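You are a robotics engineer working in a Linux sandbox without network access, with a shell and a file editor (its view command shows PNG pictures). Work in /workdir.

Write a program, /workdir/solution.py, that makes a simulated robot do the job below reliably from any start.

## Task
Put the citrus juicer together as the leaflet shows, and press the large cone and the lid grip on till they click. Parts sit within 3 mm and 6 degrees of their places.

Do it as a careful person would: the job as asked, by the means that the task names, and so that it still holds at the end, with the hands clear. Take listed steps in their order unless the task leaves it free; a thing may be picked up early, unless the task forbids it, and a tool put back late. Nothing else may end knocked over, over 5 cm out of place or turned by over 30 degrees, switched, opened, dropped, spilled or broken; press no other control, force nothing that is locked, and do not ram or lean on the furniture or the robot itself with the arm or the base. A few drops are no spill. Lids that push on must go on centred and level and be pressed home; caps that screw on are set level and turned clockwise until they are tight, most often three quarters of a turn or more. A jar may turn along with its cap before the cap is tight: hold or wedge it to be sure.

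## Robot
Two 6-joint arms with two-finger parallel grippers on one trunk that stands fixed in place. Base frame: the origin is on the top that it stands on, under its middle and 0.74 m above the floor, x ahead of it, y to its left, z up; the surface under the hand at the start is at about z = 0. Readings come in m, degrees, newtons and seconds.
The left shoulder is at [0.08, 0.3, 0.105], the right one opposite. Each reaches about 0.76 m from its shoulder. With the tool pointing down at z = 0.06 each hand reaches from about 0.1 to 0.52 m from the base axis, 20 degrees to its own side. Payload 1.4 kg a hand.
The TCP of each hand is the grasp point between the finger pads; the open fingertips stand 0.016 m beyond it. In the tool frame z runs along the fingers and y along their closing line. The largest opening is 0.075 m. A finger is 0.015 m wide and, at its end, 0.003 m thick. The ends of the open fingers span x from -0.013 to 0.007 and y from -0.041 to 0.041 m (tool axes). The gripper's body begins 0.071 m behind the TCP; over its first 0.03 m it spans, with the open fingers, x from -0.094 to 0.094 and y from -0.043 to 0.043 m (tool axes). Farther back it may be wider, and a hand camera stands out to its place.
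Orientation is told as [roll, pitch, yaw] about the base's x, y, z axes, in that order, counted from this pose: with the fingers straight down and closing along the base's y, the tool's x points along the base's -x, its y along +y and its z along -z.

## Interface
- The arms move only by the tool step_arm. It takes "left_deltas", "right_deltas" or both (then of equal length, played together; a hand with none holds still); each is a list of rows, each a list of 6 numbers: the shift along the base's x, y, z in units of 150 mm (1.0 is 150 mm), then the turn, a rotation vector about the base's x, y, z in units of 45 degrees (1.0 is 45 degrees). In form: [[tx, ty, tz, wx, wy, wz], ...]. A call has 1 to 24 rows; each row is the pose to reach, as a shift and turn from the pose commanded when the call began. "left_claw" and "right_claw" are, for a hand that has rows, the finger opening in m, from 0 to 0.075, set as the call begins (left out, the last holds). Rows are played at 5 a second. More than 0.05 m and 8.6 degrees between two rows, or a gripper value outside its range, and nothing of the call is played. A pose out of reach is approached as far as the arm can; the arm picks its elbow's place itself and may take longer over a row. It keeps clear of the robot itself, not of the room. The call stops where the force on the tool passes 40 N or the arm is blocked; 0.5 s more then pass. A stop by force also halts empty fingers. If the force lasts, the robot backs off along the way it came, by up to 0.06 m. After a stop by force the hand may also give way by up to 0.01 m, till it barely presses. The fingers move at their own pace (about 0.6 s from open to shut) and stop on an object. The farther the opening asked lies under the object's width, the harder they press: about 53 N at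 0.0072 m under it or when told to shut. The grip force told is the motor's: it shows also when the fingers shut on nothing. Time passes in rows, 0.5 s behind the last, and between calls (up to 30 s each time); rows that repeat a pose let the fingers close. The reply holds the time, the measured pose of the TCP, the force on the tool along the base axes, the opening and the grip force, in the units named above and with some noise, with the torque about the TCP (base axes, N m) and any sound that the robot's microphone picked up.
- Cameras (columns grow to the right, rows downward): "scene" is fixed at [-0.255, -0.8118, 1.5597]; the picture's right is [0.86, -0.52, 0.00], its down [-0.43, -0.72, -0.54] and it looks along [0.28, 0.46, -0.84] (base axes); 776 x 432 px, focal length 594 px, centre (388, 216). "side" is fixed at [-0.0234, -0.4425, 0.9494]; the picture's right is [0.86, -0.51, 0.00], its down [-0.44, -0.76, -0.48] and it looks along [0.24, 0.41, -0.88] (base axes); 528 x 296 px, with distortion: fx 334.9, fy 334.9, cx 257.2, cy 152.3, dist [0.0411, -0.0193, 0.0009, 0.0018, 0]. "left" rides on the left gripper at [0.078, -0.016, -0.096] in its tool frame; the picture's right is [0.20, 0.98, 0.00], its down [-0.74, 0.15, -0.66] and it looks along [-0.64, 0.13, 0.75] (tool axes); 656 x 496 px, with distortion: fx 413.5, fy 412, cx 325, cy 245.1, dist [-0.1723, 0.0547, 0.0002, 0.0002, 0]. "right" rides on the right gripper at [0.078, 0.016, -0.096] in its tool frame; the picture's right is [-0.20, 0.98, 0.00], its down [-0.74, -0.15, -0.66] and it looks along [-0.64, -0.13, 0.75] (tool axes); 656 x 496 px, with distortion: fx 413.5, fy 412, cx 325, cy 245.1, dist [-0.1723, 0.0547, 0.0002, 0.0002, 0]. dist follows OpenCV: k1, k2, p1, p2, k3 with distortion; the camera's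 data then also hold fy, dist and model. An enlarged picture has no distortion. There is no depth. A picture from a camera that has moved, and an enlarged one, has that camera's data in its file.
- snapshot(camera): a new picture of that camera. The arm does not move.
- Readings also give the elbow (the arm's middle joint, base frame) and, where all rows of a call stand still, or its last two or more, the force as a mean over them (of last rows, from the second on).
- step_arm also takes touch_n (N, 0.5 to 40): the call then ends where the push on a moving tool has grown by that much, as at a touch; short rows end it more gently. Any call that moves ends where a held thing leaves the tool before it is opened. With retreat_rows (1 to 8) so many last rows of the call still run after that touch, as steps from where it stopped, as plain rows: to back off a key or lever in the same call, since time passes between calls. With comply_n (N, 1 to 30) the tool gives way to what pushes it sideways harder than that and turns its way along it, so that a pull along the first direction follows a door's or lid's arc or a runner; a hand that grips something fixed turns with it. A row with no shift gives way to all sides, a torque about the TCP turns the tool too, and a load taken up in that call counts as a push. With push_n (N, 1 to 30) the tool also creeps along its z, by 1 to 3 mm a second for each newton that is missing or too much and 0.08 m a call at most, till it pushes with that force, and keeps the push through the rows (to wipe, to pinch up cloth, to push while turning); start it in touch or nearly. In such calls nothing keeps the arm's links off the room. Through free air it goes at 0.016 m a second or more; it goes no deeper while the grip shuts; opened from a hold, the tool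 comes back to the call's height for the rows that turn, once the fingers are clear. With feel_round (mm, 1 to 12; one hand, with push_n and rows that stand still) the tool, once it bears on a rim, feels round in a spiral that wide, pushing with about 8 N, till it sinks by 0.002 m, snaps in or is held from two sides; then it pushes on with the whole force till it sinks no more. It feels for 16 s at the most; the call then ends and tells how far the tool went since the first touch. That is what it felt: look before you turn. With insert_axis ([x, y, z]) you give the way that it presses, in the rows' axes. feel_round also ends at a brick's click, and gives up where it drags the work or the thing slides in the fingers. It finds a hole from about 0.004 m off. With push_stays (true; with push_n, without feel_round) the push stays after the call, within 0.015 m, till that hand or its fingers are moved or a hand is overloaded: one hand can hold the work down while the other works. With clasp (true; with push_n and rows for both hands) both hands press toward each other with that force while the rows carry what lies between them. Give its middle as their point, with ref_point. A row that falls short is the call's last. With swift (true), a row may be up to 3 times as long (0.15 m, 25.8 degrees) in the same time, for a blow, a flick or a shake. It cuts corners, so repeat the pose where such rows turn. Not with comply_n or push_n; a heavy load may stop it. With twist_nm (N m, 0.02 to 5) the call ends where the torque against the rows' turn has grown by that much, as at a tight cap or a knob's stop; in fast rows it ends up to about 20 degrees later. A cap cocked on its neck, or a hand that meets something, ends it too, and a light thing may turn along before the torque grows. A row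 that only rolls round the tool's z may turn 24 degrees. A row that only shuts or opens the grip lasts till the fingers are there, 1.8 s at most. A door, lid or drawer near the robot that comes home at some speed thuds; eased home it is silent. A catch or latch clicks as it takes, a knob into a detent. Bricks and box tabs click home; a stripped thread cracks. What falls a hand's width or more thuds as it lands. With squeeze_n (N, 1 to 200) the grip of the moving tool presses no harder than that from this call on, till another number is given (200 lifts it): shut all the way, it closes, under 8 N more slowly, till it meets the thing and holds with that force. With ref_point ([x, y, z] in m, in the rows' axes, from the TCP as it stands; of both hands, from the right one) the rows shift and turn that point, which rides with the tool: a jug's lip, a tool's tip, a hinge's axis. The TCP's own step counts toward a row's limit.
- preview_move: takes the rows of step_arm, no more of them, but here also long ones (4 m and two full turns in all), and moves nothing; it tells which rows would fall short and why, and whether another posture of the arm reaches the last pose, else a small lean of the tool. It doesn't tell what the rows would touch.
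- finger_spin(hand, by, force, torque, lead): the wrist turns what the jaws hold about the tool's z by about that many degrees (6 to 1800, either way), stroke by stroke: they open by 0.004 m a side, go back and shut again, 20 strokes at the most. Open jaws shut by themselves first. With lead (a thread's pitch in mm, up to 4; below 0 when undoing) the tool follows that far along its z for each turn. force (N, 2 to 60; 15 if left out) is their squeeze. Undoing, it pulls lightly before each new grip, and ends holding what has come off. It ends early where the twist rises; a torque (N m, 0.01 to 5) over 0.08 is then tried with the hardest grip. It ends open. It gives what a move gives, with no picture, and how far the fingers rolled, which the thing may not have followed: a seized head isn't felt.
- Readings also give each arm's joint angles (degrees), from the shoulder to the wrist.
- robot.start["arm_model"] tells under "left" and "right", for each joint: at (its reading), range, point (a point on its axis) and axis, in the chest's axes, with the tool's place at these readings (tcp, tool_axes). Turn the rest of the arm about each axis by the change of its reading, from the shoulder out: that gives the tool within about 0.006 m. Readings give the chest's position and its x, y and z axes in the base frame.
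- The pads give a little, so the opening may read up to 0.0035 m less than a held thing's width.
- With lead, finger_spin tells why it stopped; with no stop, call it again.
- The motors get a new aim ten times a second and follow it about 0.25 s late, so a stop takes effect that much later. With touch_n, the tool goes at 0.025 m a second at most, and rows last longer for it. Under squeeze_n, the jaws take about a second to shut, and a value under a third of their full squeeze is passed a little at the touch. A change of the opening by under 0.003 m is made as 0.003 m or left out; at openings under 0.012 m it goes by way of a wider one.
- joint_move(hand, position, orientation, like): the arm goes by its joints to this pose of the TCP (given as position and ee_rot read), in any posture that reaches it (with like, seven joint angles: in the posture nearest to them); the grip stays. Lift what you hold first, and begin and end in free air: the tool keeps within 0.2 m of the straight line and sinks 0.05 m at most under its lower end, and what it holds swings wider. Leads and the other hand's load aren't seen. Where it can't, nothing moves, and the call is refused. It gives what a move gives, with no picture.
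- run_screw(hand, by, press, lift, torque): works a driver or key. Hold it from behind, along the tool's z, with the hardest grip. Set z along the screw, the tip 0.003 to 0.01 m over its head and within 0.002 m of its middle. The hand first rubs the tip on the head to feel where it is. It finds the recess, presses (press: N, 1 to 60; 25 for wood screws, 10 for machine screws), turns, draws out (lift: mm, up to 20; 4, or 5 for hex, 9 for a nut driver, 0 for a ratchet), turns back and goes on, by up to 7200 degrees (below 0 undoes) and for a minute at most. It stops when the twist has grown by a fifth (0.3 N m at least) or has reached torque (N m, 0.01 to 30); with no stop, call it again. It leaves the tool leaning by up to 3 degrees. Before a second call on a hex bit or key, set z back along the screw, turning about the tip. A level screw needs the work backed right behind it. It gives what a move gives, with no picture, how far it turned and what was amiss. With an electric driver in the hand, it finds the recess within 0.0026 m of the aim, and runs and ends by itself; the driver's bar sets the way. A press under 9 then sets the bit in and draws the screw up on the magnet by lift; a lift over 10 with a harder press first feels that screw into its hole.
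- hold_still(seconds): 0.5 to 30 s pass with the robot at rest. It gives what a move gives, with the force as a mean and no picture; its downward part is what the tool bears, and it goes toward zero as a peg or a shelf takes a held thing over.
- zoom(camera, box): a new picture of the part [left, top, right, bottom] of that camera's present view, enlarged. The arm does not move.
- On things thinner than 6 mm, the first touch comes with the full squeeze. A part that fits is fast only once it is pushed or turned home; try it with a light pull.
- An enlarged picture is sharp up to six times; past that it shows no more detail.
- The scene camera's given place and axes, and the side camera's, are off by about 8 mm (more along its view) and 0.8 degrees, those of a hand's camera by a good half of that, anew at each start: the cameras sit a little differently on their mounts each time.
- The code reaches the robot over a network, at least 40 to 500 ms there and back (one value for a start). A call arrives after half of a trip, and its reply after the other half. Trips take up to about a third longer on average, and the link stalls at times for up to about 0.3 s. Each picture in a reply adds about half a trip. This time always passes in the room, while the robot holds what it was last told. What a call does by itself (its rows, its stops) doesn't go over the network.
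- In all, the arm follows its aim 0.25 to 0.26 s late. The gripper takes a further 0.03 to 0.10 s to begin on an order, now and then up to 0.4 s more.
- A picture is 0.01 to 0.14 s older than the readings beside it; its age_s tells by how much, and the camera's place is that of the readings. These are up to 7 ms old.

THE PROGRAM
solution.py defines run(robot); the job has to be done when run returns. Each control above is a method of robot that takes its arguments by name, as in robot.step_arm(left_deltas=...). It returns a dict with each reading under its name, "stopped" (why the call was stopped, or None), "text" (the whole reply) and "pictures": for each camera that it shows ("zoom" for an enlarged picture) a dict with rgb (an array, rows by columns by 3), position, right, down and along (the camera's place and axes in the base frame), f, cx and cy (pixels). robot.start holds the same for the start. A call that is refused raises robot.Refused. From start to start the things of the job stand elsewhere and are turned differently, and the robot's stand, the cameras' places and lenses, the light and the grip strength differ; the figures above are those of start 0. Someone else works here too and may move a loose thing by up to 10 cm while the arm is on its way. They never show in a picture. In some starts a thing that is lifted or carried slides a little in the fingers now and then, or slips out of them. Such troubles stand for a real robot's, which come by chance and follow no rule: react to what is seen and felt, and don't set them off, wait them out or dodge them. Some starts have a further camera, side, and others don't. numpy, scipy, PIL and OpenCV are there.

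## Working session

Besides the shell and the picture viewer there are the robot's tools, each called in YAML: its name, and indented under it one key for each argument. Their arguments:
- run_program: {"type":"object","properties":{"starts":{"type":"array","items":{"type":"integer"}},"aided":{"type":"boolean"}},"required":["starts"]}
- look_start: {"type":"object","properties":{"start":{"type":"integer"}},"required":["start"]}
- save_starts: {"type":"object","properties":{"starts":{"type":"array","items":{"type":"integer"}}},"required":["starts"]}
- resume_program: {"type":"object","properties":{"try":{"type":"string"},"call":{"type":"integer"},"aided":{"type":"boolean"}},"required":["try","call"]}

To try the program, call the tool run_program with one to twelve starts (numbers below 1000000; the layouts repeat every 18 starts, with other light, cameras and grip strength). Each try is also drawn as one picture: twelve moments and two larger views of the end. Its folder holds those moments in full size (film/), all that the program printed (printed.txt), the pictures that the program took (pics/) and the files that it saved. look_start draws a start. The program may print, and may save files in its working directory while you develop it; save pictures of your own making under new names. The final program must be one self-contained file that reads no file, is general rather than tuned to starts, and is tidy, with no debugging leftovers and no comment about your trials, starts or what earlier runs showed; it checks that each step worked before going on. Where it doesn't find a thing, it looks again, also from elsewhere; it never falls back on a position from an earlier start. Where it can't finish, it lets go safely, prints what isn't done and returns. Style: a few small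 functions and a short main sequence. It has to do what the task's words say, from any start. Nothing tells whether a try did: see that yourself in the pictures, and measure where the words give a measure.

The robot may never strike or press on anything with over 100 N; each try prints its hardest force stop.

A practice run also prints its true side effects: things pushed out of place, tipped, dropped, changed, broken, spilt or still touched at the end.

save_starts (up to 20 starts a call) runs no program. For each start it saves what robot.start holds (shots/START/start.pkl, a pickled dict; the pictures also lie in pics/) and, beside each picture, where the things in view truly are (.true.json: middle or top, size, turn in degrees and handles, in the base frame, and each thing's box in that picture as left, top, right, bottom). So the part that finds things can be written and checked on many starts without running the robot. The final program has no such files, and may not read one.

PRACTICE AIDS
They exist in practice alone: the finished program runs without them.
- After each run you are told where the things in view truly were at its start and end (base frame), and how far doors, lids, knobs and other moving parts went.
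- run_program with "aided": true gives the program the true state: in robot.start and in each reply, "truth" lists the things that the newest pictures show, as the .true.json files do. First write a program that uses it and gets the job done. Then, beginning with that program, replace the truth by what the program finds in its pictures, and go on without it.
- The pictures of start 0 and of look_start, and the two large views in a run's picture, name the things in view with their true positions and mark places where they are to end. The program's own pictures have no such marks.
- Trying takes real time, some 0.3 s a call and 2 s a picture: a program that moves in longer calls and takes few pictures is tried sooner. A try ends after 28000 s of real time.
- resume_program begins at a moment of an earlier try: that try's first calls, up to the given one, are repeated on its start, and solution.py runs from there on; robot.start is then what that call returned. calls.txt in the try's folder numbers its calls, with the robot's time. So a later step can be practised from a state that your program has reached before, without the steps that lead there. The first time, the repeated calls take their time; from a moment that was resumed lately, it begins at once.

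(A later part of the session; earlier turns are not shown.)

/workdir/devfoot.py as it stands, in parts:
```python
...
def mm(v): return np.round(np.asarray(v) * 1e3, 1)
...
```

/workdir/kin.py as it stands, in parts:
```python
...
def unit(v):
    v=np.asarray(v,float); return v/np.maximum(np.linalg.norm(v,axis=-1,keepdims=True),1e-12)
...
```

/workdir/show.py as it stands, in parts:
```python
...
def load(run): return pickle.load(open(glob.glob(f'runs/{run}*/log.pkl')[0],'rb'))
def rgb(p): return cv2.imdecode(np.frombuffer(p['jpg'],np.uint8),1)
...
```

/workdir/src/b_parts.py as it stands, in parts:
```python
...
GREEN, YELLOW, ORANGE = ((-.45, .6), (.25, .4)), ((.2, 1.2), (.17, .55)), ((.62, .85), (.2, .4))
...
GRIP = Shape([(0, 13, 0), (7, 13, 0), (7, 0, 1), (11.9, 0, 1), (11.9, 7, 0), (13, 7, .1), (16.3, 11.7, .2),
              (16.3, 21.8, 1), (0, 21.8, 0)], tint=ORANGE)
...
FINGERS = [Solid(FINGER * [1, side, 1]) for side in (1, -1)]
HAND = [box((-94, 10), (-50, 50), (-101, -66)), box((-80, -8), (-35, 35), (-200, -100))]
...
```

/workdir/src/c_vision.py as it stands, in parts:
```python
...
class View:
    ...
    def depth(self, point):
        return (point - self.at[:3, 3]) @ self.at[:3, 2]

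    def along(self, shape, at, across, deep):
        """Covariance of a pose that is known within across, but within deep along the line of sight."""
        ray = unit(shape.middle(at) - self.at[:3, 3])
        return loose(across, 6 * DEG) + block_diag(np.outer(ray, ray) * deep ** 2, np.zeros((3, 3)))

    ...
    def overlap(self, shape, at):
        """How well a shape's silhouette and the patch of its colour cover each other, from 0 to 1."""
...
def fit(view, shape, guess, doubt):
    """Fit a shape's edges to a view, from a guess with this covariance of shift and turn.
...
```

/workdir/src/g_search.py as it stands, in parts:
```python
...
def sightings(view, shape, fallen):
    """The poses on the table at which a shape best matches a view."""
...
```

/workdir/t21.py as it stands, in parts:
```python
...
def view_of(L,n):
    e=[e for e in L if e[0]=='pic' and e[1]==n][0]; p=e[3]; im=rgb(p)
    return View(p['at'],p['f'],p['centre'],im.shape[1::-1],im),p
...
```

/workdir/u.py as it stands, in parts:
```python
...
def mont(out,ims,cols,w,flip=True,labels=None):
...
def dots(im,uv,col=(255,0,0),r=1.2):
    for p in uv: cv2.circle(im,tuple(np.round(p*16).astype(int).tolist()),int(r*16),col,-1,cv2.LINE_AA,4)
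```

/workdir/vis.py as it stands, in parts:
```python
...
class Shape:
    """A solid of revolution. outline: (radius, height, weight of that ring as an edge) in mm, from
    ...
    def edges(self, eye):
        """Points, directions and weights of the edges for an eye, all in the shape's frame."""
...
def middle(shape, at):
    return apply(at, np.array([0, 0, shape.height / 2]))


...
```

```bash
cd /workdir && cat src/g_*.py src/h_*.py
```

```text
# ---------------------------------------------------------------- finding the parts

TILE = np.column_stack(grid(np.arange(-.05, .05, .003), np.arange(-.05, .05, .003), [0]))
TABLE = np.column_stack(grid(np.arange(.1, .61, .1), np.arange(-.6, .71, .1), [BOARD / 2]))
LOOKOUT = np.radians([0, -20, 100, 84, 90, 0])


def rests(shape, tilts, step):
    """The poses in which a shape lies at these tilts, toward bearings so many degrees apart."""
    return [shape.resting(tilt, bearing) for tilt in tilts
            for bearing in np.arange(0, 360 if .1 < tilt < 3 else 1, step) * DEG]


def sightings(view, shape, fallen):
    """The poses on the table at which a shape best matches a view."""
    probes = shape.middle(np.eye(4)) + .6 * shape.radius * np.array([X, Y, -X, -Y, 0 * X])
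    found, poses = [], rests(shape, [0, 15 * DEG, *shape.tilts()] if fallen else [0], 20)
    for centre in TABLE[view.frames(TABLE + probes[-1], .05)]:
        places = centre + TILE
        places = places[view.tinted(shape, view.project(places[:, None] + probes)).mean(1) > .4]
        if len(places) and view.shows(shape.sample(pose(shift=places.mean(0)))).mean() > .4:
            for rest in poses:
                scores = view.matches(shape, pose(shift=places.mean(0)) @ rest, places - places.mean(0))
                found += [(scores[i], pose(shift=places[i]) @ rest) for i in peaks(scores, places, .012, 2)]
    return [at for _, at in sorted(found, key=lambda sighting: -sighting[0])[:8 if fallen else 4]]


def rivals(cell, part, at):
    """The parts that are thought to be where this part would be."""
    return [p for p in [cell.base, *cell.steps, cell.holder] if p.known and p is not part and p.carrier is None
            and norm(p.middle() - part.shape.middle(at)) < .6 * (p.shape.radius + part.shape.radius)]


def detect(eye, views, part, fallen):
    """Seek a part on the table, and take the best fit that has its colour and no better explanation."""
    cell, shape, fits = eye.cell, part.shape, []
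    for view in views:
        eye.aim(view, part)
        for guess in sightings(view, shape, fallen or bool(shape.tint)):
            found = fit(view, shape, guess, view.along(shape, guess, .006, .025))
            overlap, upright = view.overlap(shape, found.at), 1 + .1 * np.digitize(found.at[2, 2], (.9, .99))
            if (found.score > shape.sure + .08 and overlap > .4 and view.shows(shape.sample(found.at)).mean() > .6
                    and all(p.trust < found.score for p in rivals(cell, part, found.at))):
                fits.append(((found.score * overlap) ** 3 * found.edges * upright, found))
    if fits:
        found = max(fits, key=lambda rated: rated[0])[1]
        for rival in rivals(cell, part, found.at):
            rival.forget()
        part.local, part.trust = found.at, found.score
        part.unsettle(.1, .3, keep=0)
        eye.absorb(part, found)
        part.lies_at(*(0, .0005, .2 * DEG) if part is cell.base else (BOARD / 2, .004))


def scan(eye, wanted=(), fallen=False):
    """Look over the table. Measure the parts that are known, and seek the wanted ones that are not."""
    cell = eye.cell
    strips = [np.column_stack(grid([.1, .58], [y - .2, y + .2], [0, .05])) for y in (-.38, -.1, .18, .46)]
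    views = [eye.picture(points) for points in ([None] if eye.carrier else strips)]
    for view, part in itertools.product(views, [cell.base, *cell.steps, cell.holder]):
        if eye.carrier and part.known and part.carrier is None and part.shape is not HOLDER:
            eye.aim(view, part)
            if view.shows(part.sample()).mean() > .8:
                eye.measure(view, part)
    for part in sorted(wanted, key=lambda p: -p.shape.sure):
        if not part.known:
            detect(eye, views, part, fallen)


def lookouts(cell):
    """The cameras one after another, each brought to a place from which it looks over the table."""
    yield from (arm.eye for arm in cell.arms)
    for arm in cell.arms:
        park(arm)
    yield cell.scene
    for heading, arm in itertools.product((-55, -20, 30, 0), cell.arms[::-1]):
        with contextlib.suppress(Setback):
            park(cell.other(arm))
            travel(arm, arm.turned(LOOKOUT, heading * DEG))
        yield arm.eye


def seek(cell, wanted):
    """Look for parts from one place after another till they are found."""
    for fallen in (False, True):
        eyes = lookouts(cell)
        while not all(part.known for part in wanted) and (eye := next(eyes, None)):
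            scan(eye, wanted, fallen)
    for part in wanted:
        if not part.known:
            raise Setback(f'the {part.name} is nowhere to be seen')


def examine(cell, part):
    """Look closely at a part on the table, and find out anew how it lies and how it is turned."""
    eye = inspect(cell, part, distance=.2 + 1.5 * part.shape.size)
    if part is cell.shaft:
        eye.find_turn(part, 60 * DEG)
        return
    view, fallen = eye.picture(eye.surround(part, .015)), part.place()[2, 2] < .9
    part.forget()
    detect(eye, [view], part, fallen)
    if not part.known:
        scan(eye, [part])
        raise Setback(f'the {part.name} is not where it was')
    if part is cell.jug:
        cell.handle.local = np.eye(4)
        eye.find_turn(cell.handle, 360 * DEG)


def marker(cell):
    """The part of the juicer that shows best where it stands."""
    return max(cell.stack, key=lambda part: part.shape.radius * (not part.shape.clear))


def has_moved(eye):
    """Measure where the juicer stands, and tell whether that is far from where it stood."""
    cell, before = eye.cell, eye.cell.base.middle()
    if not (eye.look(marker(cell), reach=.02) or eye.look(marker(cell), reach=.11)):
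        raise Setback('the juicer is not where it was')
    if norm(cell.base.middle() - before) < .02:
        return False
    cell.base.lies_at(0, .001, .3 * DEG)
    if cell.jug in cell.stack:
        eye.find_turn(cell.handle, 360 * DEG)
    elif cell.shaft not in cell.stack:
        eye.find_turn(cell.socket, 60 * DEG)
    return True


def wake(cell):
    """Raise the hands, and learn from the fingers in the pictures how the cameras sit."""
    for arm in cell.arms:
        arm.glide(pose(shift=arm.place()[:3, 3] * [1, 1, 0] + .2 * Z) @ pointing(0, 22 * DEG), .02)
        arm.eye.look(arm.fingers)
    for arm in cell.arms:
        park(arm)
        arm.eye.look(arm.fingers)


def survey(cell):
    """Find the parts, and learn by looks at the base from several places how the arms are off."""
    wanted = [cell.base, cell.holder, *cell.steps[1:]]
    scan(cell.scene, wanted)
    seek(cell, [cell.base])
    for arm in cell.arms[::-1]:
        park(cell.other(arm))
        for aside in (-30 * DEG, 30 * DEG):
            view_from(arm, cell.base.sample(), cell.base, slope=45 * DEG + aside / 3, aside=aside)
            if not arm.eye.look(cell.base, reach=.02):
                cell.base.forget()
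                raise Setback('the base is not where it was')
            scan(arm.eye, wanted)
        arm.eye.find_turn(cell.socket, 60 * DEG)
    with contextlib.suppress(Setback):
        seek(cell, wanted)
    seek(cell, [cell.holder, cell.jug])
    cell.shaft.local, cell.holder.shape = cell.holder.place(), HOLDER
    cell.shaft.unsettle(.005, 3 * DEG)
    examine(cell, cell.jug)
# ---------------------------------------------------------------- taking and laying down

def follow(arm, part):
    """Look at a part on the way to it, and make sure that it is still there."""
    before = part.middle()
    if not arm.eye.look(part, reach=.03):
        part.forget()
        raise Setback(f'the {part.name} is not where it was')
    if norm(part.middle() - before) > .02:
        raise Setback(f'the {part.name} has been moved')


def pick(arm, part, tool):
    """Take a part with the tool at this pose, and lift it."""
    cell, high = arm.cell, rise(arm.cell, part, part.place())
    tips = min(apply(tool @ at, finger.corners)[:, 2].min() for finger, at in arm.solids(span(part))[:2])
    grasp = inv(part.place()) @ raised(tool, max(lowest(part, part.place()) + .001 - tips, 0))
    park(cell.other(arm))
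    travel(arm, arm.solve(raised(tool, high))[0], span(part))
    follow(arm, part)
    arm.settle(raised(part.place() @ grasp, high - .012), .003)
    follow(arm, part)
    arm.glide(raised(part.place() @ grasp, .005))
    arm.eye.look(part)
    if arm.settle(part.place() @ grasp, .001) > .005:
        raise Setback(f'something keeps the fingers from the {part.name}')
    arm.grip(0)
    if abs(arm.opening + .001 - part.design.pinch[2]) > .004:
        raise Setback(f'the fingers missed the {part.name}')
    if lowest(part, part.place()) < .02:
        cell.spots.append(part.middle() * [1, 1, 0])
    part.hand_to(arm)
    arm.load = part
    part.unsettle(.002, 2 * DEG)
    arm.glide(raised(arm.place(), high))
    arm.eye.look(part, reach=.01)


def holding(arm, at, turn=0., keyed=False):
    """The tool pose that has the load's foot and axis as in this pose. About that axis the load is turned
    from how it is now: by an angle, or till its hexagon is keyed to the pose's."""
    now = arm.load.place()
    now = changed(now, np.r_[(at - now)[:3, 3], turn_between(now[:3, 2], at[:3, 2])])
    if keyed:
        turn = (change(now, at)[3:] @ at[:3, 2] + 30 * DEG) % (60 * DEG) - 30 * DEG
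    return now @ pose(Z * turn) @ inv(arm.load.local)


def carry(arm, at, least=0.):
    """Bring the load over a pose. Tells whether the arm, as it holds it, can put it there."""
    (rating,), (tool,) = ratings(arm, arm.load, at, inv(arm.load.local)[None])
    if rating > least:
        travel(arm, arm.solve(raised(tool, rise(arm.cell, arm.load, at)))[0])
    return rating > least


def release(arm, carrier):
    """Let go of the load, and draw the hand up."""
    part = arm.load
    arm.relax()
    part.hand_to(carrier)
    arm.load = None
    arm.grip(span(part))
    part.unsettle(.002, 2 * DEG)
    arm.glide(raised(arm.place(), rise(arm.cell, part, part.place())))


def lay_down(arm, wished=None):
    """Put the load on the table: in the wished pose if that can be done, or else upright, or else anyhow."""
    part = arm.load
    places = stations(arm, part, [0, 20 * DEG, *part.shape.tilts(), 45 * DEG, 135 * DEG])
    if wished is not None:
        hinge = unit(np.cross(Z, wished[:3, 2]))
        tipped = [changed(wished, np.r_[0, 0, 0, hinge * angle * DEG]) for angle in (0, 15, -15)]
        places[:0] = [raised(at, BOARD - lowest(part, at)) for at in tipped]
    for least, at in itertools.product((.15, 0), places):
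        if carry(arm, at, least):
            arm.eye.look(part, reach=.01)
            arm.settle(holding(arm, raised(at, .006)), .003)
            arm.glide(holding(arm, raised(at, -.003)), .003, free=False)
            return release(arm, None)
    raise Setback(f'there is no place to put the {part.name} down')


# ---------------------------------------------------------------- putting a part on

def level(cell, part):
    """How high a part's foot is over the base's."""
    return (inv(cell.base.place()) @ part.place())[2, 3]


def misfit(cell, part):
    """How far a part's rim is above its place, or half of how far it is off its axis."""
    at = inv(on_axis(cell, part)) @ part.place()
    return max(norm(at[:2, 3]) / 2, at[2, 3] + part.shape.radius * angle_between(at[:3, 2], Z))


def watch(cell, part):
    """Measure a part and its guide with both cameras. Tells whether one of them shows the part."""
    guides = dict.fromkeys([cell.stack[-1], cell.guide(part, level(cell, part))])
    return any([arm.eye.look(*guides, part, reach=.005) for arm in cell.arms])


def seated(cell, part):
    """Whether a part that stands free on the juicer is home."""
    shown = watch(cell, part)
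    return part.clicked if part.design.click else shown and misfit(cell, part) < .005


def line_up(arm, height):
    """Hold the load a little above a height, where a nod of the shoulder brings it onto its axis."""
    for gap, within in ((.006, .001), (.005, .0005)):
        arm.load.unsettle(.001, DEG)
        watch(arm.cell, arm.load)
        goal = holding(arm, on_axis(arm.cell, arm.load, height), keyed=arm.load.shape.keyed)
        _, axes, points = arm.posture(arm.joints)
        nod = axes[1] * gap / np.cross(axes[1], goal[:3, 3] - points[1])[2]
        arm.settle(changed(goal, np.r_[0, 0, 0, nod], points[1]), within, arm.load.local[:3, 3])


def sink(arm, turn=0.):
    """Lower the load along its axis as far as it goes easily, turning it first. Tells whether it is well in."""
    cell, part, before = arm.cell, arm.load, np.inf
    while before - level(cell, part) > .004:
        before = level(cell, part)
        goal = holding(arm, on_axis(cell, part, max(before - .014, part.design.seat - .005)), turn)
        joints, leeway = arm.solve(goal, near=True)
        if turn and (leeway < 2 * DEG or Room(arm, cell.stack, [part]).clearance(joints, arm.opening) < .005):
            return False
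        arm.glide(goal, .004, free=False)
        turn = 0.
    return level(cell, part) < part.design.seat + .01


def lower(arm, height):
    """Lower the load through a height. A hexagon that does not go in is turned to and fro till it does."""
    part = arm.load
    arm.nudge(part.place()[:3, 3], Z * (height - .004 - level(arm.cell, part)), *NOD)
    for turn in [0] + part.design.hexagon * ([10] * 4 + [-10] * 8):
        if sink(arm, turn * DEG):
            break


def press(arm):
    """Press the load down, harder and harder, till it clicks."""
    part, tool = arm.load, arm.place()
    for force in range(10, 49, 4):
        with contextlib.suppress(Setback):
            arm.bear_down(raised(tool, arm.place()[2, 3] - tool[2, 3]), force)
        if not arm.load:
            raise Setback(f'the {part.name} slipped out')
        if part.clicked:
            break
    arm.relax()


def hover(arm):
    """Hold the load over the juicer, with the other arm's camera on both, and see that its host is in order."""
    cell, part, watcher = arm.cell, arm.load, arm.cell.other(arm)
    host = cell.guide(part, part.design.entry)
    for _ in range(3):
        if not carry(arm, on_axis(cell, part)):
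            raise Setback(f'the {part.name} has turned in the fingers')
        view_from(watcher, np.vstack([part.sample(), host.sample()]), part, slope=25 * DEG, distance=.3)
        if not has_moved(watcher.eye):
            break
    if host in cell.stack:
        host.unsettle(.002, 2 * DEG)
    part.unsettle(.004, 5 * DEG)
    watch(cell, part)
    if host is cell.stack[-1] and misfit(cell, host) > .007:
        cell.stack.pop()
        raise Setback(f'the {host.name} has left its seat')


def insert(arm):
    """Put the load onto the juicer."""
    cell, part, design = arm.cell, arm.load, arm.load.design
    hover(arm)
    height = design.entry
    for _ in range(4):
        line_up(arm, height)
        lower(arm, height)
        part.unsettle(.001, DEG)
        watch(cell, part)
        if design.click and not part.clicked and level(cell, part) < design.seat + .008:
            press(arm)
        if part.clicked if design.click else misfit(cell, part) < .004:
            break
        height = np.clip(level(cell, part) + .002, design.seat + .007, design.entry)
    else:
        if level(cell, part) > design.seat + .01:
            arm.glide(raised(arm.place(), rise(cell, part, part.place())), free=False)
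            raise Setback(f'the {part.name} does not go on')
    release(arm, cell.base)
    if not seated(cell, part):
        raise Setback(f'the {part.name} does not sit right')
    cell.stack.append(part)


# ---------------------------------------------------------------- the job

TRIES = 10


def advance(cell):
    """Bring the next part to its place, or to a pose on the table from which it gets there."""
    part = cell.steps[len(cell.stack) - 1]
    if part.carrier is cell.base:
        inspect(cell, part, slope=30 * DEG)
        if seated(cell, part):
            return cell.stack.append(part)
    seek(cell, [part])
    if part.carrier is None:
        examine(cell, part)
    arm, tool, station = plan(cell, part)
    pick(arm, part, tool)
    return insert(arm) if station is None else lay_down(arm, station)


def recover(cell):
    """Free the hands after a setback."""
    for arm in cell.arms:
        with contextlib.suppress(Setback):
            if arm.load:
                lay_down(arm)
            elif arm.opening < WIDEST - .002:
                arm.grip(arm.opening + .02)
                arm.glide(raised(arm.place(), .03), free=False)


def persist(cell, step, done):
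    """Repeat a step till it is done. After each setback there is more whim in its choices."""
    cell.whim = 0.
    for _ in range(TRIES):
        try:
            step(cell)
        except Setback as setback:
            print(f'{setback}; trying again')
            cell.whim = min(cell.whim + .1, .4)
            recover(cell)
        if done():
            return
    raise Setback('giving up')


def run(robot):
    cell = Cell(robot)
    with contextlib.suppress(Setback):
        wake(cell)
    try:
        persist(cell, survey, lambda: cell.shaft.known and cell.handle.known)
        for part in cell.steps:
            persist(cell, advance, lambda: part in cell.stack)
    except Setback:
        print('Not done:', ', '.join(part.name for part in cell.steps if part not in cell.stack))
        recover(cell)
    for arm in cell.arms:
        with contextlib.suppress(Setback):
            park(arm)
```

```bash
cd /workdir && cat devfoot.py sm.py at.sh show.py tr.py t21.py; ls runs | tail -20
```

```text
# ======== development only
import pickle, time, traceback
TRIES = 5
LOG = []; TRUTH = {}; OUT = []
TNAME = {'base': 'juicer motor base', 'shaft': 'drive shaft', 'jug': 'juice jug', 'collar': 'green collar', 'strainer': 'white strainer', 'pulp disc': 'pulp disc', 'small cone': 'small cone', 'large cone': 'large cone', 'lid': 'juicer lid', 'lid grip': 'lid grip'}
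def say(*a): OUT.append(' '.join(str(x) for x in a))
def mm(v): return np.round(np.asarray(v) * 1e3, 1)
def dg(v): return np.round(np.asarray(v) / DEG, 1)
def truepose(t):
    at = pose(Z * t['yaw'] * DEG, t['centre'])
    return at @ pose(shift=[-.019 * ('jug' in t['name']), 0, -t['size'][2] / 2])
def wrap(owner, name, after=None, before=None):
    get = globals().get if owner is None else lambda n: getattr(owner, n)
    old = get(name)
    if old is None: return
    def new(*a, **k):
        if before: before(*a, **k)
        r = old(*a, **k)
        if after: after(r, *a, **k)
        return r
    if owner is None: globals()[name] = new
    else: setattr(owner, name, new)
NCALL = [0]; NOW = [0]; PIC = [None, -1]
def _call(r, cell, control, **k):
    NCALL[0] += 1; NOW[0] = r.get('t', NOW[0])
    for t in r.get('truth') or []: TRUTH[t['name']] = dict(t, call=NCALL[0])
    LOG.append(('call', NCALL[0], control, k, {n: v for n, v in r.items() if n != 'pictures'}))
    if control != 'zoom':
        ex = [l for l in r['text'].split('\n') if l and not l.startswith(('t:', 'left_', 'right_', 'chest', 'left joints', 'right joints', 'truth'))]
        side = 'left' if 'left_deltas' in k or k.get('hand') == 'left' else 'right'; arm = cell.arms[side == 'right']
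        rel = ''
        if arm.load and cell.base.known and norm((arm.load.place() - cell.base.place())[:2, 3]) < .03:
            l = inv(cell.base.place()) @ arm.load.place(); rel = f'load {mm(l[:3,3])} {dg(l[:2,2])}'
        say(f"#{NCALL[0]} t{NOW[0]:.0f} {side[0]} n{len(k.get(side+'_deltas',[]))}", mm(arm.place()[:3, 3]), 'F', np.round(r[side + '_wrist_force']).astype(int), 'w', mm(arm.opening), rel, ex or '')
wrap(Cell, 'call', _call)
def _picture(v, eye, *a):
    PIC[1] += 1; v.n = PIC[1]; arm = eye.carrier or eye.cell.arms[0]
    LOG.append(('pic', PIC[1], eye.name, dict(jpg=cv2.imencode('.jpg', v.rgb, [cv2.IMWRITE_JPEG_QUALITY, 92, cv2.IMWRITE_JPEG_SAMPLING_FACTOR, cv2.IMWRITE_JPEG_SAMPLING_FACTOR_444])[1].tobytes(), at=v.at, f=v.f, centre=v.centre, call=NCALL[0], tool=arm.place(), opening=arm.opening, joints=[a.joints for a in eye.cell.arms], truth={n: t for n, t in TRUTH.items() if n in TNAME.values()})))
wrap(Eye, 'picture', _picture)
_fit = fit
class Fit2(Fit): pass
def fit(view, *a):
    f = Fit2(*_fit(view, *a)); f.view = view; f.blockers = view.blockers; return f
_absorb = Eye.absorb
def absorb(self, part, found, **k):
    v = found.view; guess = part.place(); doubt = self.doubt(part)
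    uv = v.edges(part.shape, found.at).uv
    LOG.append(('fit', v.n, part.name, dict(score=found.score, at=found.at, guess=guess, cam=v.at.copy(), uv=uv.astype(np.float32), cov=found.cov, doubt=doubt, carrier=getattr(part.carrier, 'side', getattr(part.carrier, 'name', None)),
        blockers=[(next((n for n, s in SHAPES.items() if s is b), None), at) for b, at in found.blockers])))
    inn = v.at[:3, :3].T @ (part.shape.middle(found.at) - part.middle())
    ok = _absorb(self, part, found, **k); t = TRUTH.get(TNAME.get(part.name.replace('holder', 'shaft'))); b = TRUTH.get('juicer motor base'); err = ''
    if t and t['call'] >= NCALL[0] - 3:
        tm = np.array(t['centre']) - (pose(Z * t['yaw'] * DEG)[:3, 0] * .019 if 'jug' in t['name'] else 0)
        err = f"err {mm(part.middle() - tm)} tilt {dg(angle_between(part.place()[:3,2], Z))}/{t['tilt']}"
        if b and norm((tm - b['centre'])[:2]) < .03: err += f" true {mm(tm - b['centre'] + Z * (.0375 - part.shape.height / 2))}"
    if t and part.shape.keyed or part.name in ('socket', 'handle'):
        t = t or (b if part.name == 'socket' else TRUTH.get('juice jug'))
        if t: err += f" yaw {dg(np.arctan2(*part.place()[1::-1, 0]))}/{t['yaw']}"
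    say(f"   p{v.n} {self.name[0]} {part.name}: {'ok' if ok else 'NO'} {found.score:.2f} n{len(uv)} inn {mm(inn)} {dg(angle_between(found.at[:3,2], guess[:3,2]))} sd {mm(np.sqrt(np.diag(doubt)[:3].max()))}", err)
    return ok
Eye.absorb = absorb
SHAPES = {n: s for n, s in list(globals().items()) if isinstance(s, (Shape, Solid))} | {'F0': FINGERS[0], 'F1': FINGERS[1]} | {f'H{i}': h for i, h in enumerate(HAND)}
for _n in ('pick', 'insert', 'survey', 'set_down', 'seek', 'examine', 'press', 'release', 'lay_down', 'lower', 'line_up'):
    wrap(None, _n, before=lambda *a, _n=_n, **k: say('==', _n, *[getattr(x, 'name', getattr(x, 'side', '')) for x in a]))
_init = Setback.__init__
def _setback(self, *a): say('!! SETBACK', *a); _init(self, *a)
Setback.__init__ = _setback
def _plan(r, cell, part): say('== plan', part.name, r[0].side, 'tilt', dg(np.arccos(-r[1][2, 2])), 'to', r[2] if r[2] is None else (mm(r[2][:3, 3]), np.round(r[2][:3, 2], 2)))
wrap(None, 'misfit', lambda r, cell, part: say('   misfit', part.name, mm(r), mm((inv(on_axis(cell, part)) @ part.place())[:3, 3]), dg((inv(on_axis(cell, part)) @ part.place())[:2, 2])))
wrap(None, 'plan', _plan)
wrap(None, 'sink', before=lambda arm, turn=0: turn and say('== twist', dg(turn)))
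wrap(None, 'detect', lambda r, eye, views, part, fallen: say('   detect', eye.name, part.name, fallen, part.known and round(part.trust, 2)))
wrap(Belief, 'surprise', lambda r, *a: r > 20 and say('   SURPRISE', round(r)))
wrap(None, 'has_moved', lambda r, *a: r and say('!! MOVED   the juicer has moved'))
_run = run
def run(robot):
    np.set_printoptions(precision=4, suppress=True, linewidth=200)
    for t in robot.start.get('truth') or []: TRUTH[t['name']] = dict(t, call=0)
    LOG.append(('start', {k: v for k, v in robot.start.items() if k != 'pictures'}))
    try: _run(robot)
    except Exception: say(traceback.format_exc())
    finally:
        pickle.dump(LOG, open('log.pkl', 'wb')); open('out.txt', 'w').write('\n'.join(OUT))
        print('calls', NCALL[0], 't', NOW[0], 'cpu', round(time.process_time()))
# sm.py RUN : one block per start: events and the true end state
import sys,glob,re,pickle,numpy as np
SEAT={'drive shaft':(55,108),'juice jug':(55.3,85),'green collar':(102.2,12.8),'white strainer':(119.5,40),'pulp disc':(123.2,16.5),'small cone':(139.4,46.2),'large cone':(143.3,58.4),'juicer lid':(152.5,74),'lid grip':(213.5,21.8)}
for d in sorted(glob.glob(f'runs/{sys.argv[1]}*')):
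    try: T=open(d+'/out.txt').read().split('\n')
    except Exception: print(d,'no log'); continue
    o=[]; last=''
    for l in T:
        if l.startswith('#'): last=l.split()[:2]
        if l.startswith('== plan'): w=l.split(' tilt ')[0].split(); o.append(f"| {' '.join(w[2:-1])} {w[-1][0]}"+('' if 'None' in l else ' REGRASP'))
        elif l.startswith('== lower'): o.append('v')
        elif l.startswith('== twist'): o[-1]+='~'
        elif l.startswith('== press'): o.append('P')
        elif l.startswith('== lay_down'): o.append('lay')
        elif l.startswith('   misfit'): o.append(l.split(' [')[0].split()[-1])
        elif l.startswith('!!') and 'blocked' not in l: o.append(f'\n   !{last[0]} {l[11:100]}\n  ')
        elif l.startswith('Traceback'): o.append('\n'+'\n'.join(T[-5:]))
        if 'heard' in l and l.startswith('#'): o.append('*'+re.search(r'heard: ([\w ,]+)',l)[1]+last[0])
    print(d[5:],*last,' '.join(o))
#!/bin/sh
# at.sh run fromcall tocall [grep-v]
f=$(ls -d runs/$1*)/out.txt
awk -v a=$2 -v b=$3 '/^#/{n=substr($1,2)+0} n>=a&&n<=b' $f | grep -Ev "${4:-^$}" | sed -E "s/stopped in row ([0-9]+) \((left|right) hand\): /STOP\1 /; s/; the commanded pose is now the measured one//g; s/\. /  /g; s/ +/ /g; s/\[ /[/g; s/ \]/]/g; s/ n[0-9]+ inn/ inn/; s/ sd [0-9.]+//" | cut -c1-${W:-140}
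# show.py run cols width pics...  -> v/a.png with fits drawn
from u import *
def load(run): return pickle.load(open(glob.glob(f'runs/{run}*/log.pkl')[0],'rb'))
def rgb(p): return cv2.imdecode(np.frombuffer(p['jpg'],np.uint8),1)
if __name__=='__main__':
    L=load(sys.argv[1]); P={e[1]:e for e in L if e[0]=='pic'}; ims=[]; lab=[]
    for a in sys.argv[4:]:
        i=int(a.rstrip('r')); im=rgb(P[i][3]); im=(255*(im/max(np.percentile(im,99),60)).clip(0,1)**.7).astype(np.uint8); t=f'{i}{P[i][2][0]}'
        for e in L:
            if e[0]=='fit' and e[1]==i and a[-1]!='r': dots(im,e[3]['uv'].clip(-50,2000),(255,0,0),1.3); t+=f" {e[2][:5]} {e[3]['score']:.2f}"
        ims.append(im); lab.append(t)
    mont('v/a.png',ims,int(sys.argv[2]),int(sys.argv[3]),labels=lab)
# tr.py run name : calls at which a thing truly moved
import pickle,sys,glob,numpy as np
L=pickle.load(open(glob.glob(f'runs/{sys.argv[1]}*')[0]+'/log.pkl','rb')); last=None; lo=int(sys.argv[3]) if len(sys.argv)>3 else 0; hi=int(sys.argv[4]) if len(sys.argv)>4 else 9999
for e in L:
    if e[0]=='call' and lo<=e[1]<=hi:
        for t in e[4].get('truth') or []:
            if t['name']==sys.argv[2] and (last is None or np.linalg.norm(np.subtract(t['centre'],last))>.003): print(e[1],t['centre'],t['yaw'],t['tilt']); last=t['centre']
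from t10 import *
from show import load,rgb
def view_of(L,n):
    e=[e for e in L if e[0]=='pic' and e[1]==n][0]; p=e[3]; im=rgb(p)
    return View(p['at'],p['f'],p['centre'],im.shape[1::-1],im),p
if __name__=='__main__':
  for run,n,shape,name,fallen in (('022_start37',163,GRIP,'lid grip',True),('022_start37',172,GRIP,'lid grip',True),('022_start36',25,JUG,'juice jug',False),('022_start39',80,COLLAR,'green collar',True)):
    v,p=view_of(load(run),n); t=p['truth'][name]; print(run,n,t['centre'],t['tilt'],'cam',v.at[:3,3],'f',v.f)
    for g in sightings(v,shape,fallen):
        f=fit(v,shape,g,v.along(shape,g,.006,.025)); print('  ',mm(shape.middle(g)),g[:3,2],'->',mm(shape.middle(f.at)),f.at[:3,2],round(f.score,2),round(v.overlap(shape,f.at),2))
    if shape.tint:
        uv=v.project(np.array(t['centre'])[None]); lv=np.log(v.sample(uv[None])+8)[0,0]; print('tint',lv[:2]-lv[1:],uv)
015_start15
016_start13
016_start15
017_start13
017_start15
018_start13
019_start10
019_start12
019_start15
019_start5
020_start12
021_start12
021_start15
021_start5
022_start36
022_start37
022_start39
022_start44
022_start50
022_start52
```

```bash
cd /workdir && cat t10.py u.py | head -90; python show.py 022_start37 2 700 163r 172r; ls runs/022_start37
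```

```text
import pickle,glob,sys,time,json
exec(''.join(open(f).read() for f in sorted(glob.glob('src/[a-h]_*.py'))))
exec(open('devfoot.py').read().split('def wrap')[0])
np.set_printoptions(precision=2,suppress=True,linewidth=200)
def world(n):
    st=pickle.load(open(f'shots/{n}/start.pkl','rb')); T={}
    for f in glob.glob(f'shots/{n}/pics/*.true.json'):
        d=json.load(open(f)); d=d if isinstance(d,list) else d.get('things',d)
        for o in d: T[o['name']]=o
    class R: start=st
    cell=Cell(R)
    for p in [cell.base,*cell.steps]:
        t=T[TNAME[p.name]]; p.local=truepose(t)
        if t['tilt']>25: p.local=pose(shift=np.r_[t['centre'][:2],0])@p.shape.resting(t['tilt']*DEG,t['yaw']*DEG)
    cell.handle.local=np.eye(4); cell.holder.shape=HOLDER; cell.holder.local=cell.shaft.place()
    return cell
if __name__=='__main__':
  for n in map(int,sys.argv[1:]):
    cell=world(n); out=[]; t0=time.time()
    for part in cell.steps:
        o=part.name.split()[0][:5]
        for _ in range(4):
            arm,take,end=plan(cell,part); cell.spots.append(part.middle()*[1,1,0])
            o+=f" {arm.side[0]}{np.degrees(np.arccos(-take[2,2])):.0f}"
            if end is None: break
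            o+=f' -> {end[:2,3]} {end[:3,2]}'; part.local=end
        out.append(o)
        part.local=on_axis(cell,part); cell.stack.append(part)
    print(n,cell.base.place()[:2,3],' | '.join(out),round(time.time()-t0))
import pickle,cv2,numpy as np,json,glob,sys
np.set_printoptions(precision=4,suppress=True,linewidth=200)
def dec(p):
    if isinstance(p['rgb'],bytes): p['rgb']=cv2.imdecode(np.frombuffer(p['rgb'],np.uint8),1)
    return p
def pics(run):
    P=[e for e in pickle.load(open(f'runs/{run}/log.pkl','rb')) if e[0]=='pic']
    for e in P: dec(e[3])
    return P
def mont(out,ims,cols,w,flip=True,labels=None):
    T=[]
    h=max(int(i.shape[0]*w/i.shape[1]) for i in ims)
    for k,i in enumerate(ims):
        if flip: i=i[::-1,::-1]
        j=cv2.resize(np.ascontiguousarray(i),(w,int(i.shape[0]*w/i.shape[1])),interpolation=cv2.INTER_AREA if w<i.shape[1] else cv2.INTER_CUBIC)
        t=np.zeros((h,w,3),np.uint8); t[:j.shape[0]]=j
        cv2.putText(t,str(labels[k] if labels else k),(3,14),0,.5,(255,0,255),1); T.append(t)
    while len(T)%cols: T.append(np.zeros_like(T[0]))
    cv2.imwrite(out,np.vstack([np.hstack(T[i:i+cols]) for i in range(0,len(T),cols)])[...,::-1])
def dots(im,uv,col=(255,0,0),r=1.2):
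    for p in uv: cv2.circle(im,tuple(np.round(p*16).astype(int).tolist()),int(r*16),col,-1,cv2.LINE_AA,4)
calls.txt
film.png
log.pkl
out.txt
printed.txt
solution.py
```

View /workdir/v/a.png

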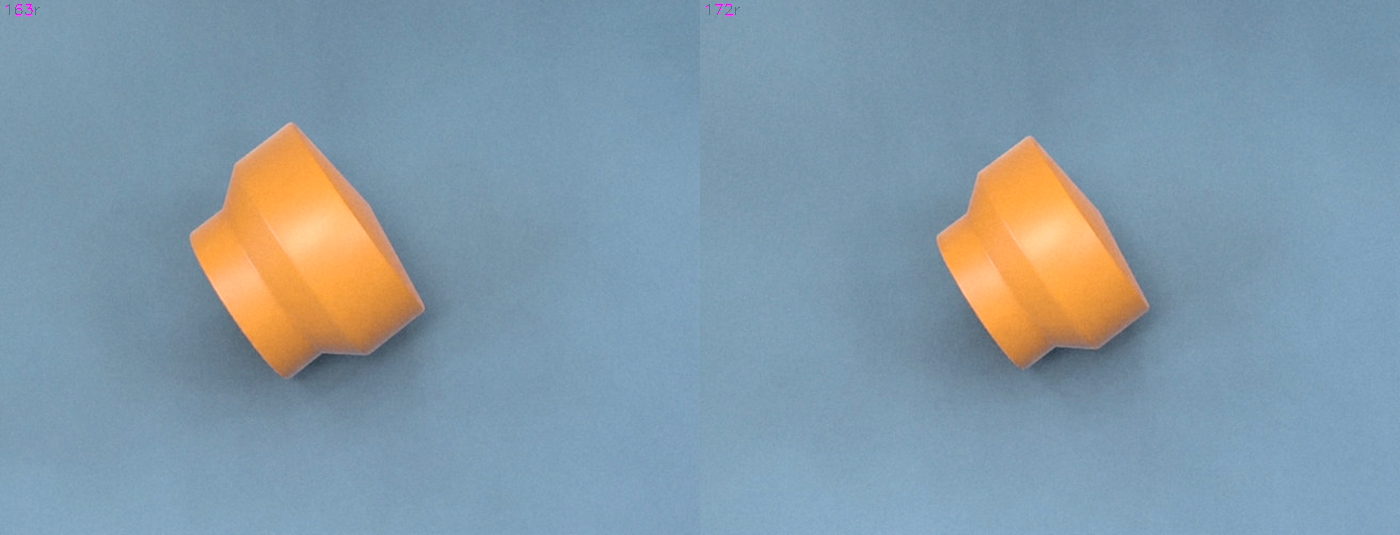

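```bash
cd /workdir && cat > t30.py <<'EOF'
from t21 import *
import u
L=load('022_start37')
ims=[]
for n in (163,172):
    v,p=view_of(L,n); t=p['truth']['lid grip']; print(t)
    fs=[fit(v,GRIP,g,v.along(GRIP,g,.006,.025)) for g in sightings(v,GRIP,True)]
    f=max(fs,key=lambda f:f.score*v.overlap(GRIP,f.at)); print(f.score,f.at[:3,2],mm(GRIP.middle(f.at)),v.f,v.depth(GRIP.middle(f.at)))
    # silhouette points
    im=v.rgb.astype(float); m=((im[...,0]-im[...,2])>10).astype(np.uint8)
    c=max(cv2.findContours(m,cv2.RETR_EXTERNAL,cv2.CHAIN_APPROX_NONE)[0],key=len)[:,0]
    ap=cv2.approxPolyDP(c[:,None],2.,True)[:,0]
    # intersect with the plane through the axis facing the camera
    ax=f.at[:3,2]; o=f.at[:3,3]; e=v.at[:3,3]; side=unit(np.cross(ax,e-o)); nrm=np.cross(ax,side)
    for q in ap:
        d=v.at[:3,:3]@np.r_[(q-v.centre)/v.f,1]; P=e+d*((o-e)@nrm)/(d@nrm); print('  ',mm([(P-o)@side,(P-o)@ax]))
    i=v.rgb.copy(); u.dots(i,v.edges(GRIP,f.at).uv); ims.append(i)
u.mont('v/a.png',ims,2,700)
EOF
python t30.py
```

```text
{'name': 'lid grip', 'centre': [0.437, -0.192, 0.024], 'size': [0.033, 0.033, 0.022], 'yaw': 11.0, 'tilt': 68, 'foot_top_z': [-0.002, 0.049], 'call': 472}
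0.4321804318579316 [ 0.454  -0.7984  0.3955] [ 432.4 -189.3   19.5] 1369.8 0.21493004145368305
   [11.4 -0.4]
   [11.8  2.1]
   [11.7  6.1]
   [15.9 11.6]
   [16.  21.5]
   [-0.7 23.7]
   [-16.6  21.6]
   [-17.1  20.8]
   [-17.1  11.4]
   [-12.9   5.9]
   [-12.8  -0. ]
   [-10.   -1.2]
   [-2.9 -1.8]
   [ 5.8 -1.7]
{'name': 'lid grip', 'centre': [0.437, -0.192, 0.024], 'size': [0.033, 0.033, 0.022], 'yaw': 11.0, 'tilt': 68, 'foot_top_z': [-0.002, 0.049], 'call': 485}
0.41258025244335167 [ 0.4541 -0.8074  0.3768] [ 433.6 -189.5   19.2] 1215.2 0.21100128644306868
   [12.4 -0.1]
   [13.   2.9]
   [12.7  6.2]
   [16.9 11.3]
   [17.1 17.3]
   [16.5 22.1]
   [-0.2 23.9]
   [-15.8  21.8]
   [-16.4  20.6]
   [-16.2  11.3]
   [-12.1   6.1]
   [-11.6  -0.4]
   [-7.1 -1.5]
   [ 0.5 -1.7]
   [10.1 -1. ]
```

View /workdir/v/a.png

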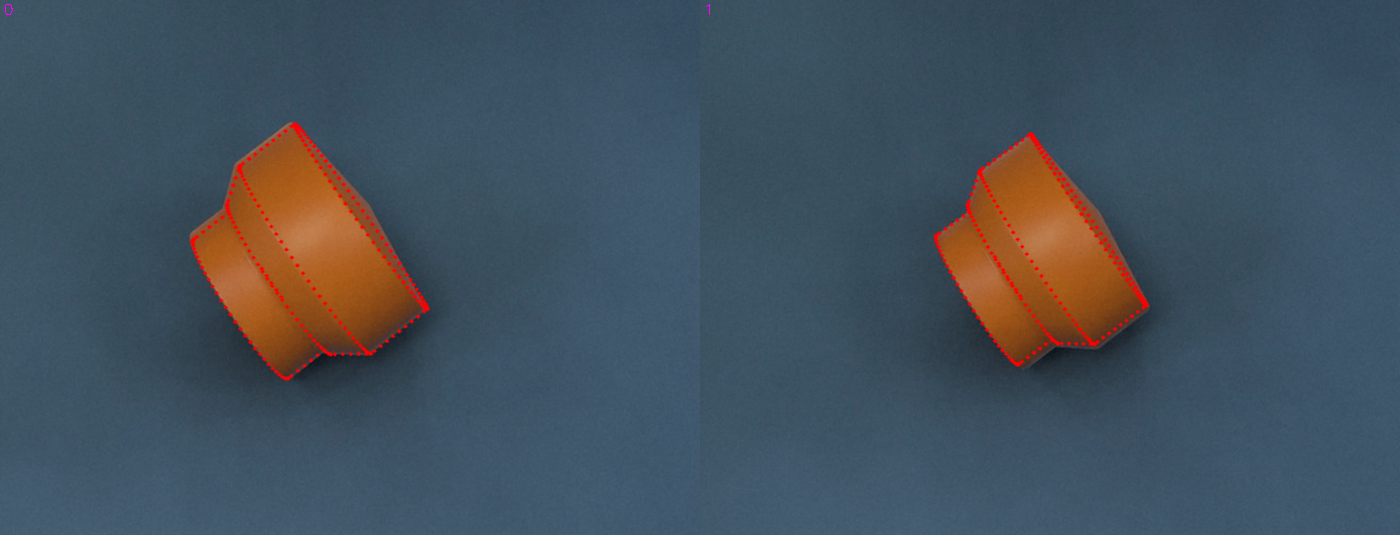

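```bash
cd /workdir && cat > t31.py <<'EOF'
from t21 import *
import u
S=[]
for run in ('022_start37','022_start36','022_start44','022_start50','022_start52','021_start12','021_start15'):
    L=load(run)
    F=[e for e in L if e[0]=='fit' and e[2]=='lid grip' and e[3]['score']>.3]
    P={e[1]:e for e in L if e[0]=='pic'}
    F=[e for e in F if P[e[1]][3]['f']/norm(e[3]['cam'][:3,3]-e[3]['at'][:3,3])>3500]
    for e in F[::max(1,len(F)//5)][:5]:
        v,p=view_of(L,e[1]); v.at=e[3]['cam']; v.blockers=[(globals().get(n) if n in globals() else {'F0':FINGERS[0],'F1':FINGERS[1],'H0':HAND[0],'H1':HAND[1]}.get(n),at) for n,at in e[3]['blockers'] if n]
        S.append((v,e[3]['at'],run,e[1]))
    if run.endswith('37'):
        for n in (163,172):
            v,p=view_of(L,n); fs=[fit(v,GRIP,g,v.along(GRIP,g,.006,.025)) for g in sightings(v,GRIP,True)]
            S.append((v,max(fs,key=lambda f:f.score*v.overlap(GRIP,f.at)).at,run,n))
    del L
print(len(S))
def mk(r1,z1,r2,z2,r3,z3,w1=.1,w2=.2): return Shape([(0,13,0),(7,13,0),(7,0,1),(r1,0,1),(r1,z1,w1),(r2,z2,w2),(r3,z3,1),(0,z3,0)],tint=ORANGE)
def ev(sh): return np.array([max(fit(v,sh,at,v.along(sh,at,.001,.004)).score for _ in range(2)) for v,at,_,_ in S])
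print(ev(GRIP),ev(GRIP).mean())
p=np.array([12.25,6.05,16.5,11.4,16.5,21.5]); b=ev(mk(*p)).mean(); print(b)
for st in (.3,.2):
  for i in (0,1,2,3,5):
    for s in (1,-1):
        q=p.copy(); q[i]+=s*st; c=ev(mk(*q)).mean()
        if c>b+.002: p,b=q,c; print(p,b); break
print(p,ev(mk(*p)))
EOF
python t31.py; grep -h -A8 '"lid grip"' shots/5/pics/*scene*.true.json | tr -d '\n ' | head -c 400
```

```text
37
{"time_s":0.0,"things":[{"name":"juicermotorbase","centre":[0.409,0.009,0.038],"size":[0.15,0.15,0.075],"yaw":179.0,"tilt":0,"foot_top_z":[0.0,0.075],"box":[315,159,370,211]},{"name":"driveshaft","centre":[0.255,0.16,0.062],"size":[0.012,0.014,0.108],"yaw":-90.0,"tilt":0,"foot_top_z":[0.008,0.116],"box":[334,223,342,250]},{"name":"juicejug","centre":[0.249,0.368,0.051],"size":[0.191,0.153,0.085],"Traceback (most recent call last):
  File "/workdir/t31.py", line 20, in <module>
    print(ev(GRIP),ev(GRIP).mean())
          ~~^^^^^^
  File "/workdir/t31.py", line 19, in ev
    def ev(sh): return np.array([max(fit(v,sh,at,v.along(sh,at,.001,.004)).score for _ in range(2)) for v,at,_,_ in S])
                                 ~~~^^^^^^^^^^^^^^^^^^^^^^^^^^^^^^^^^^^^^^^^^^^^^^^^^^^^^^^^^^^^^^^
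  File "/workdir/t31.py", line 19, in <genexpr>
    def ev(sh): return np.array([max(fit(v,sh,at,v.along(sh,at,.001,.004)).score for _ in range(2)) for v,at,_,_ in S])
                                     ~~~^^^^^^^^^^^^^^^^^^^^^^^^^^^^^^^^^^
  File "<string>", line 435, in fit
  File "<string>", line 352, in edges
  File "<string>", line 340, in shows
AttributeError: 'NoneType' object has no attribute 'hides'
```

```bash
cd /workdir && sed -i "s/for n,at in e\[3\]\['blockers'\] if n\]/for n,at in e[3]['blockers'] if n]; v.blockers=[b for b in v.blockers if b[0] is not None]/" t31.py && python t31.py; python -c "
import json,glob
for n in (1,4,5,9):
    d=json.load(open(glob.glob(f'shots/{n}/pics/*scene*.true.json')[0]))
    print(n,[t for t in d['things'] if t['name']=='lid grip'])"
```

```text
37
[0.5927 0.4983 0.5146 0.6202 0.5951 0.3906 0.4443 0.7794 0.7522 0.6782 0.5995 0.5485 0.7784 0.7336 0.6944 0.5952 0.5844 0.8139 0.7491 0.6211 0.488  0.5291 0.8281 0.6796 0.6555 0.5039 0.5379 0.7214
 0.6609 0.6225 0.5448 0.5302 0.7665 0.7069 0.6612 0.5162 0.5729] 0.6235961256512897
0.7539279502906124
[12.25  5.75 16.5  11.4  16.5  21.5 ] 0.7585883737069313
[12.25  5.75 16.5  11.1  16.5  21.5 ] 0.7663390621202101
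[12.25  5.95 16.5  11.1  16.5  21.5 ] 0.7709841345946356
[12.25  5.95 16.5  11.3  16.5  21.5 ] 0.774937649651597
[12.25  5.95 16.5  11.3  16.5  21.5 ] [0.6346 0.6214 0.6219 0.7408 0.7079 0.6554 0.6471 0.8735 0.835  0.7851 0.7734 0.8143 0.8722 0.8082 0.7773 0.742  0.8347 0.8999 0.8289 0.7849 0.7286 0.7821 0.8926 0.8137 0.8086 0.769  0.7918 0.8077
 0.7734 0.7694 0.7818 0.7652 0.8655 0.8119 0.7821 0.6978 0.7799]
1 [{'name': 'lid grip', 'centre': [0.528, -0.453, 0.016], 'size': [0.033, 0.033, 0.022], 'yaw': 1.0, 'tilt': 90, 'foot_top_z': [-0.007, 0.039], 'box': [630, 331, 651, 350]}]
4 [{'name': 'lid grip', 'centre': [0.554, -0.381, 0.015], 'size': [0.033, 0.033, 0.022], 'yaw': 113.0, 'tilt': 21, 'foot_top_z': [-0.003, 0.032], 'box': [643, 245, 663, 263]}]
5 [{'name': 'lid grip', 'centre': [0.448, -0.466, 0.011], 'size': [0.033, 0.033, 0.022], 'yaw': 165.0, 'tilt': 180, 'foot_top_z': [0.0, 0.022], 'box': [442, 98, 453, 109]}]
9 [{'name': 'lid grip', 'centre': [0.562, -0.282, 0.015], 'size': [0.033, 0.033, 0.022], 'yaw': -105.0, 'tilt': 69, 'foot_top_z': [-0.01, 0.04], 'box': [565, 266, 580, 278]}]
```

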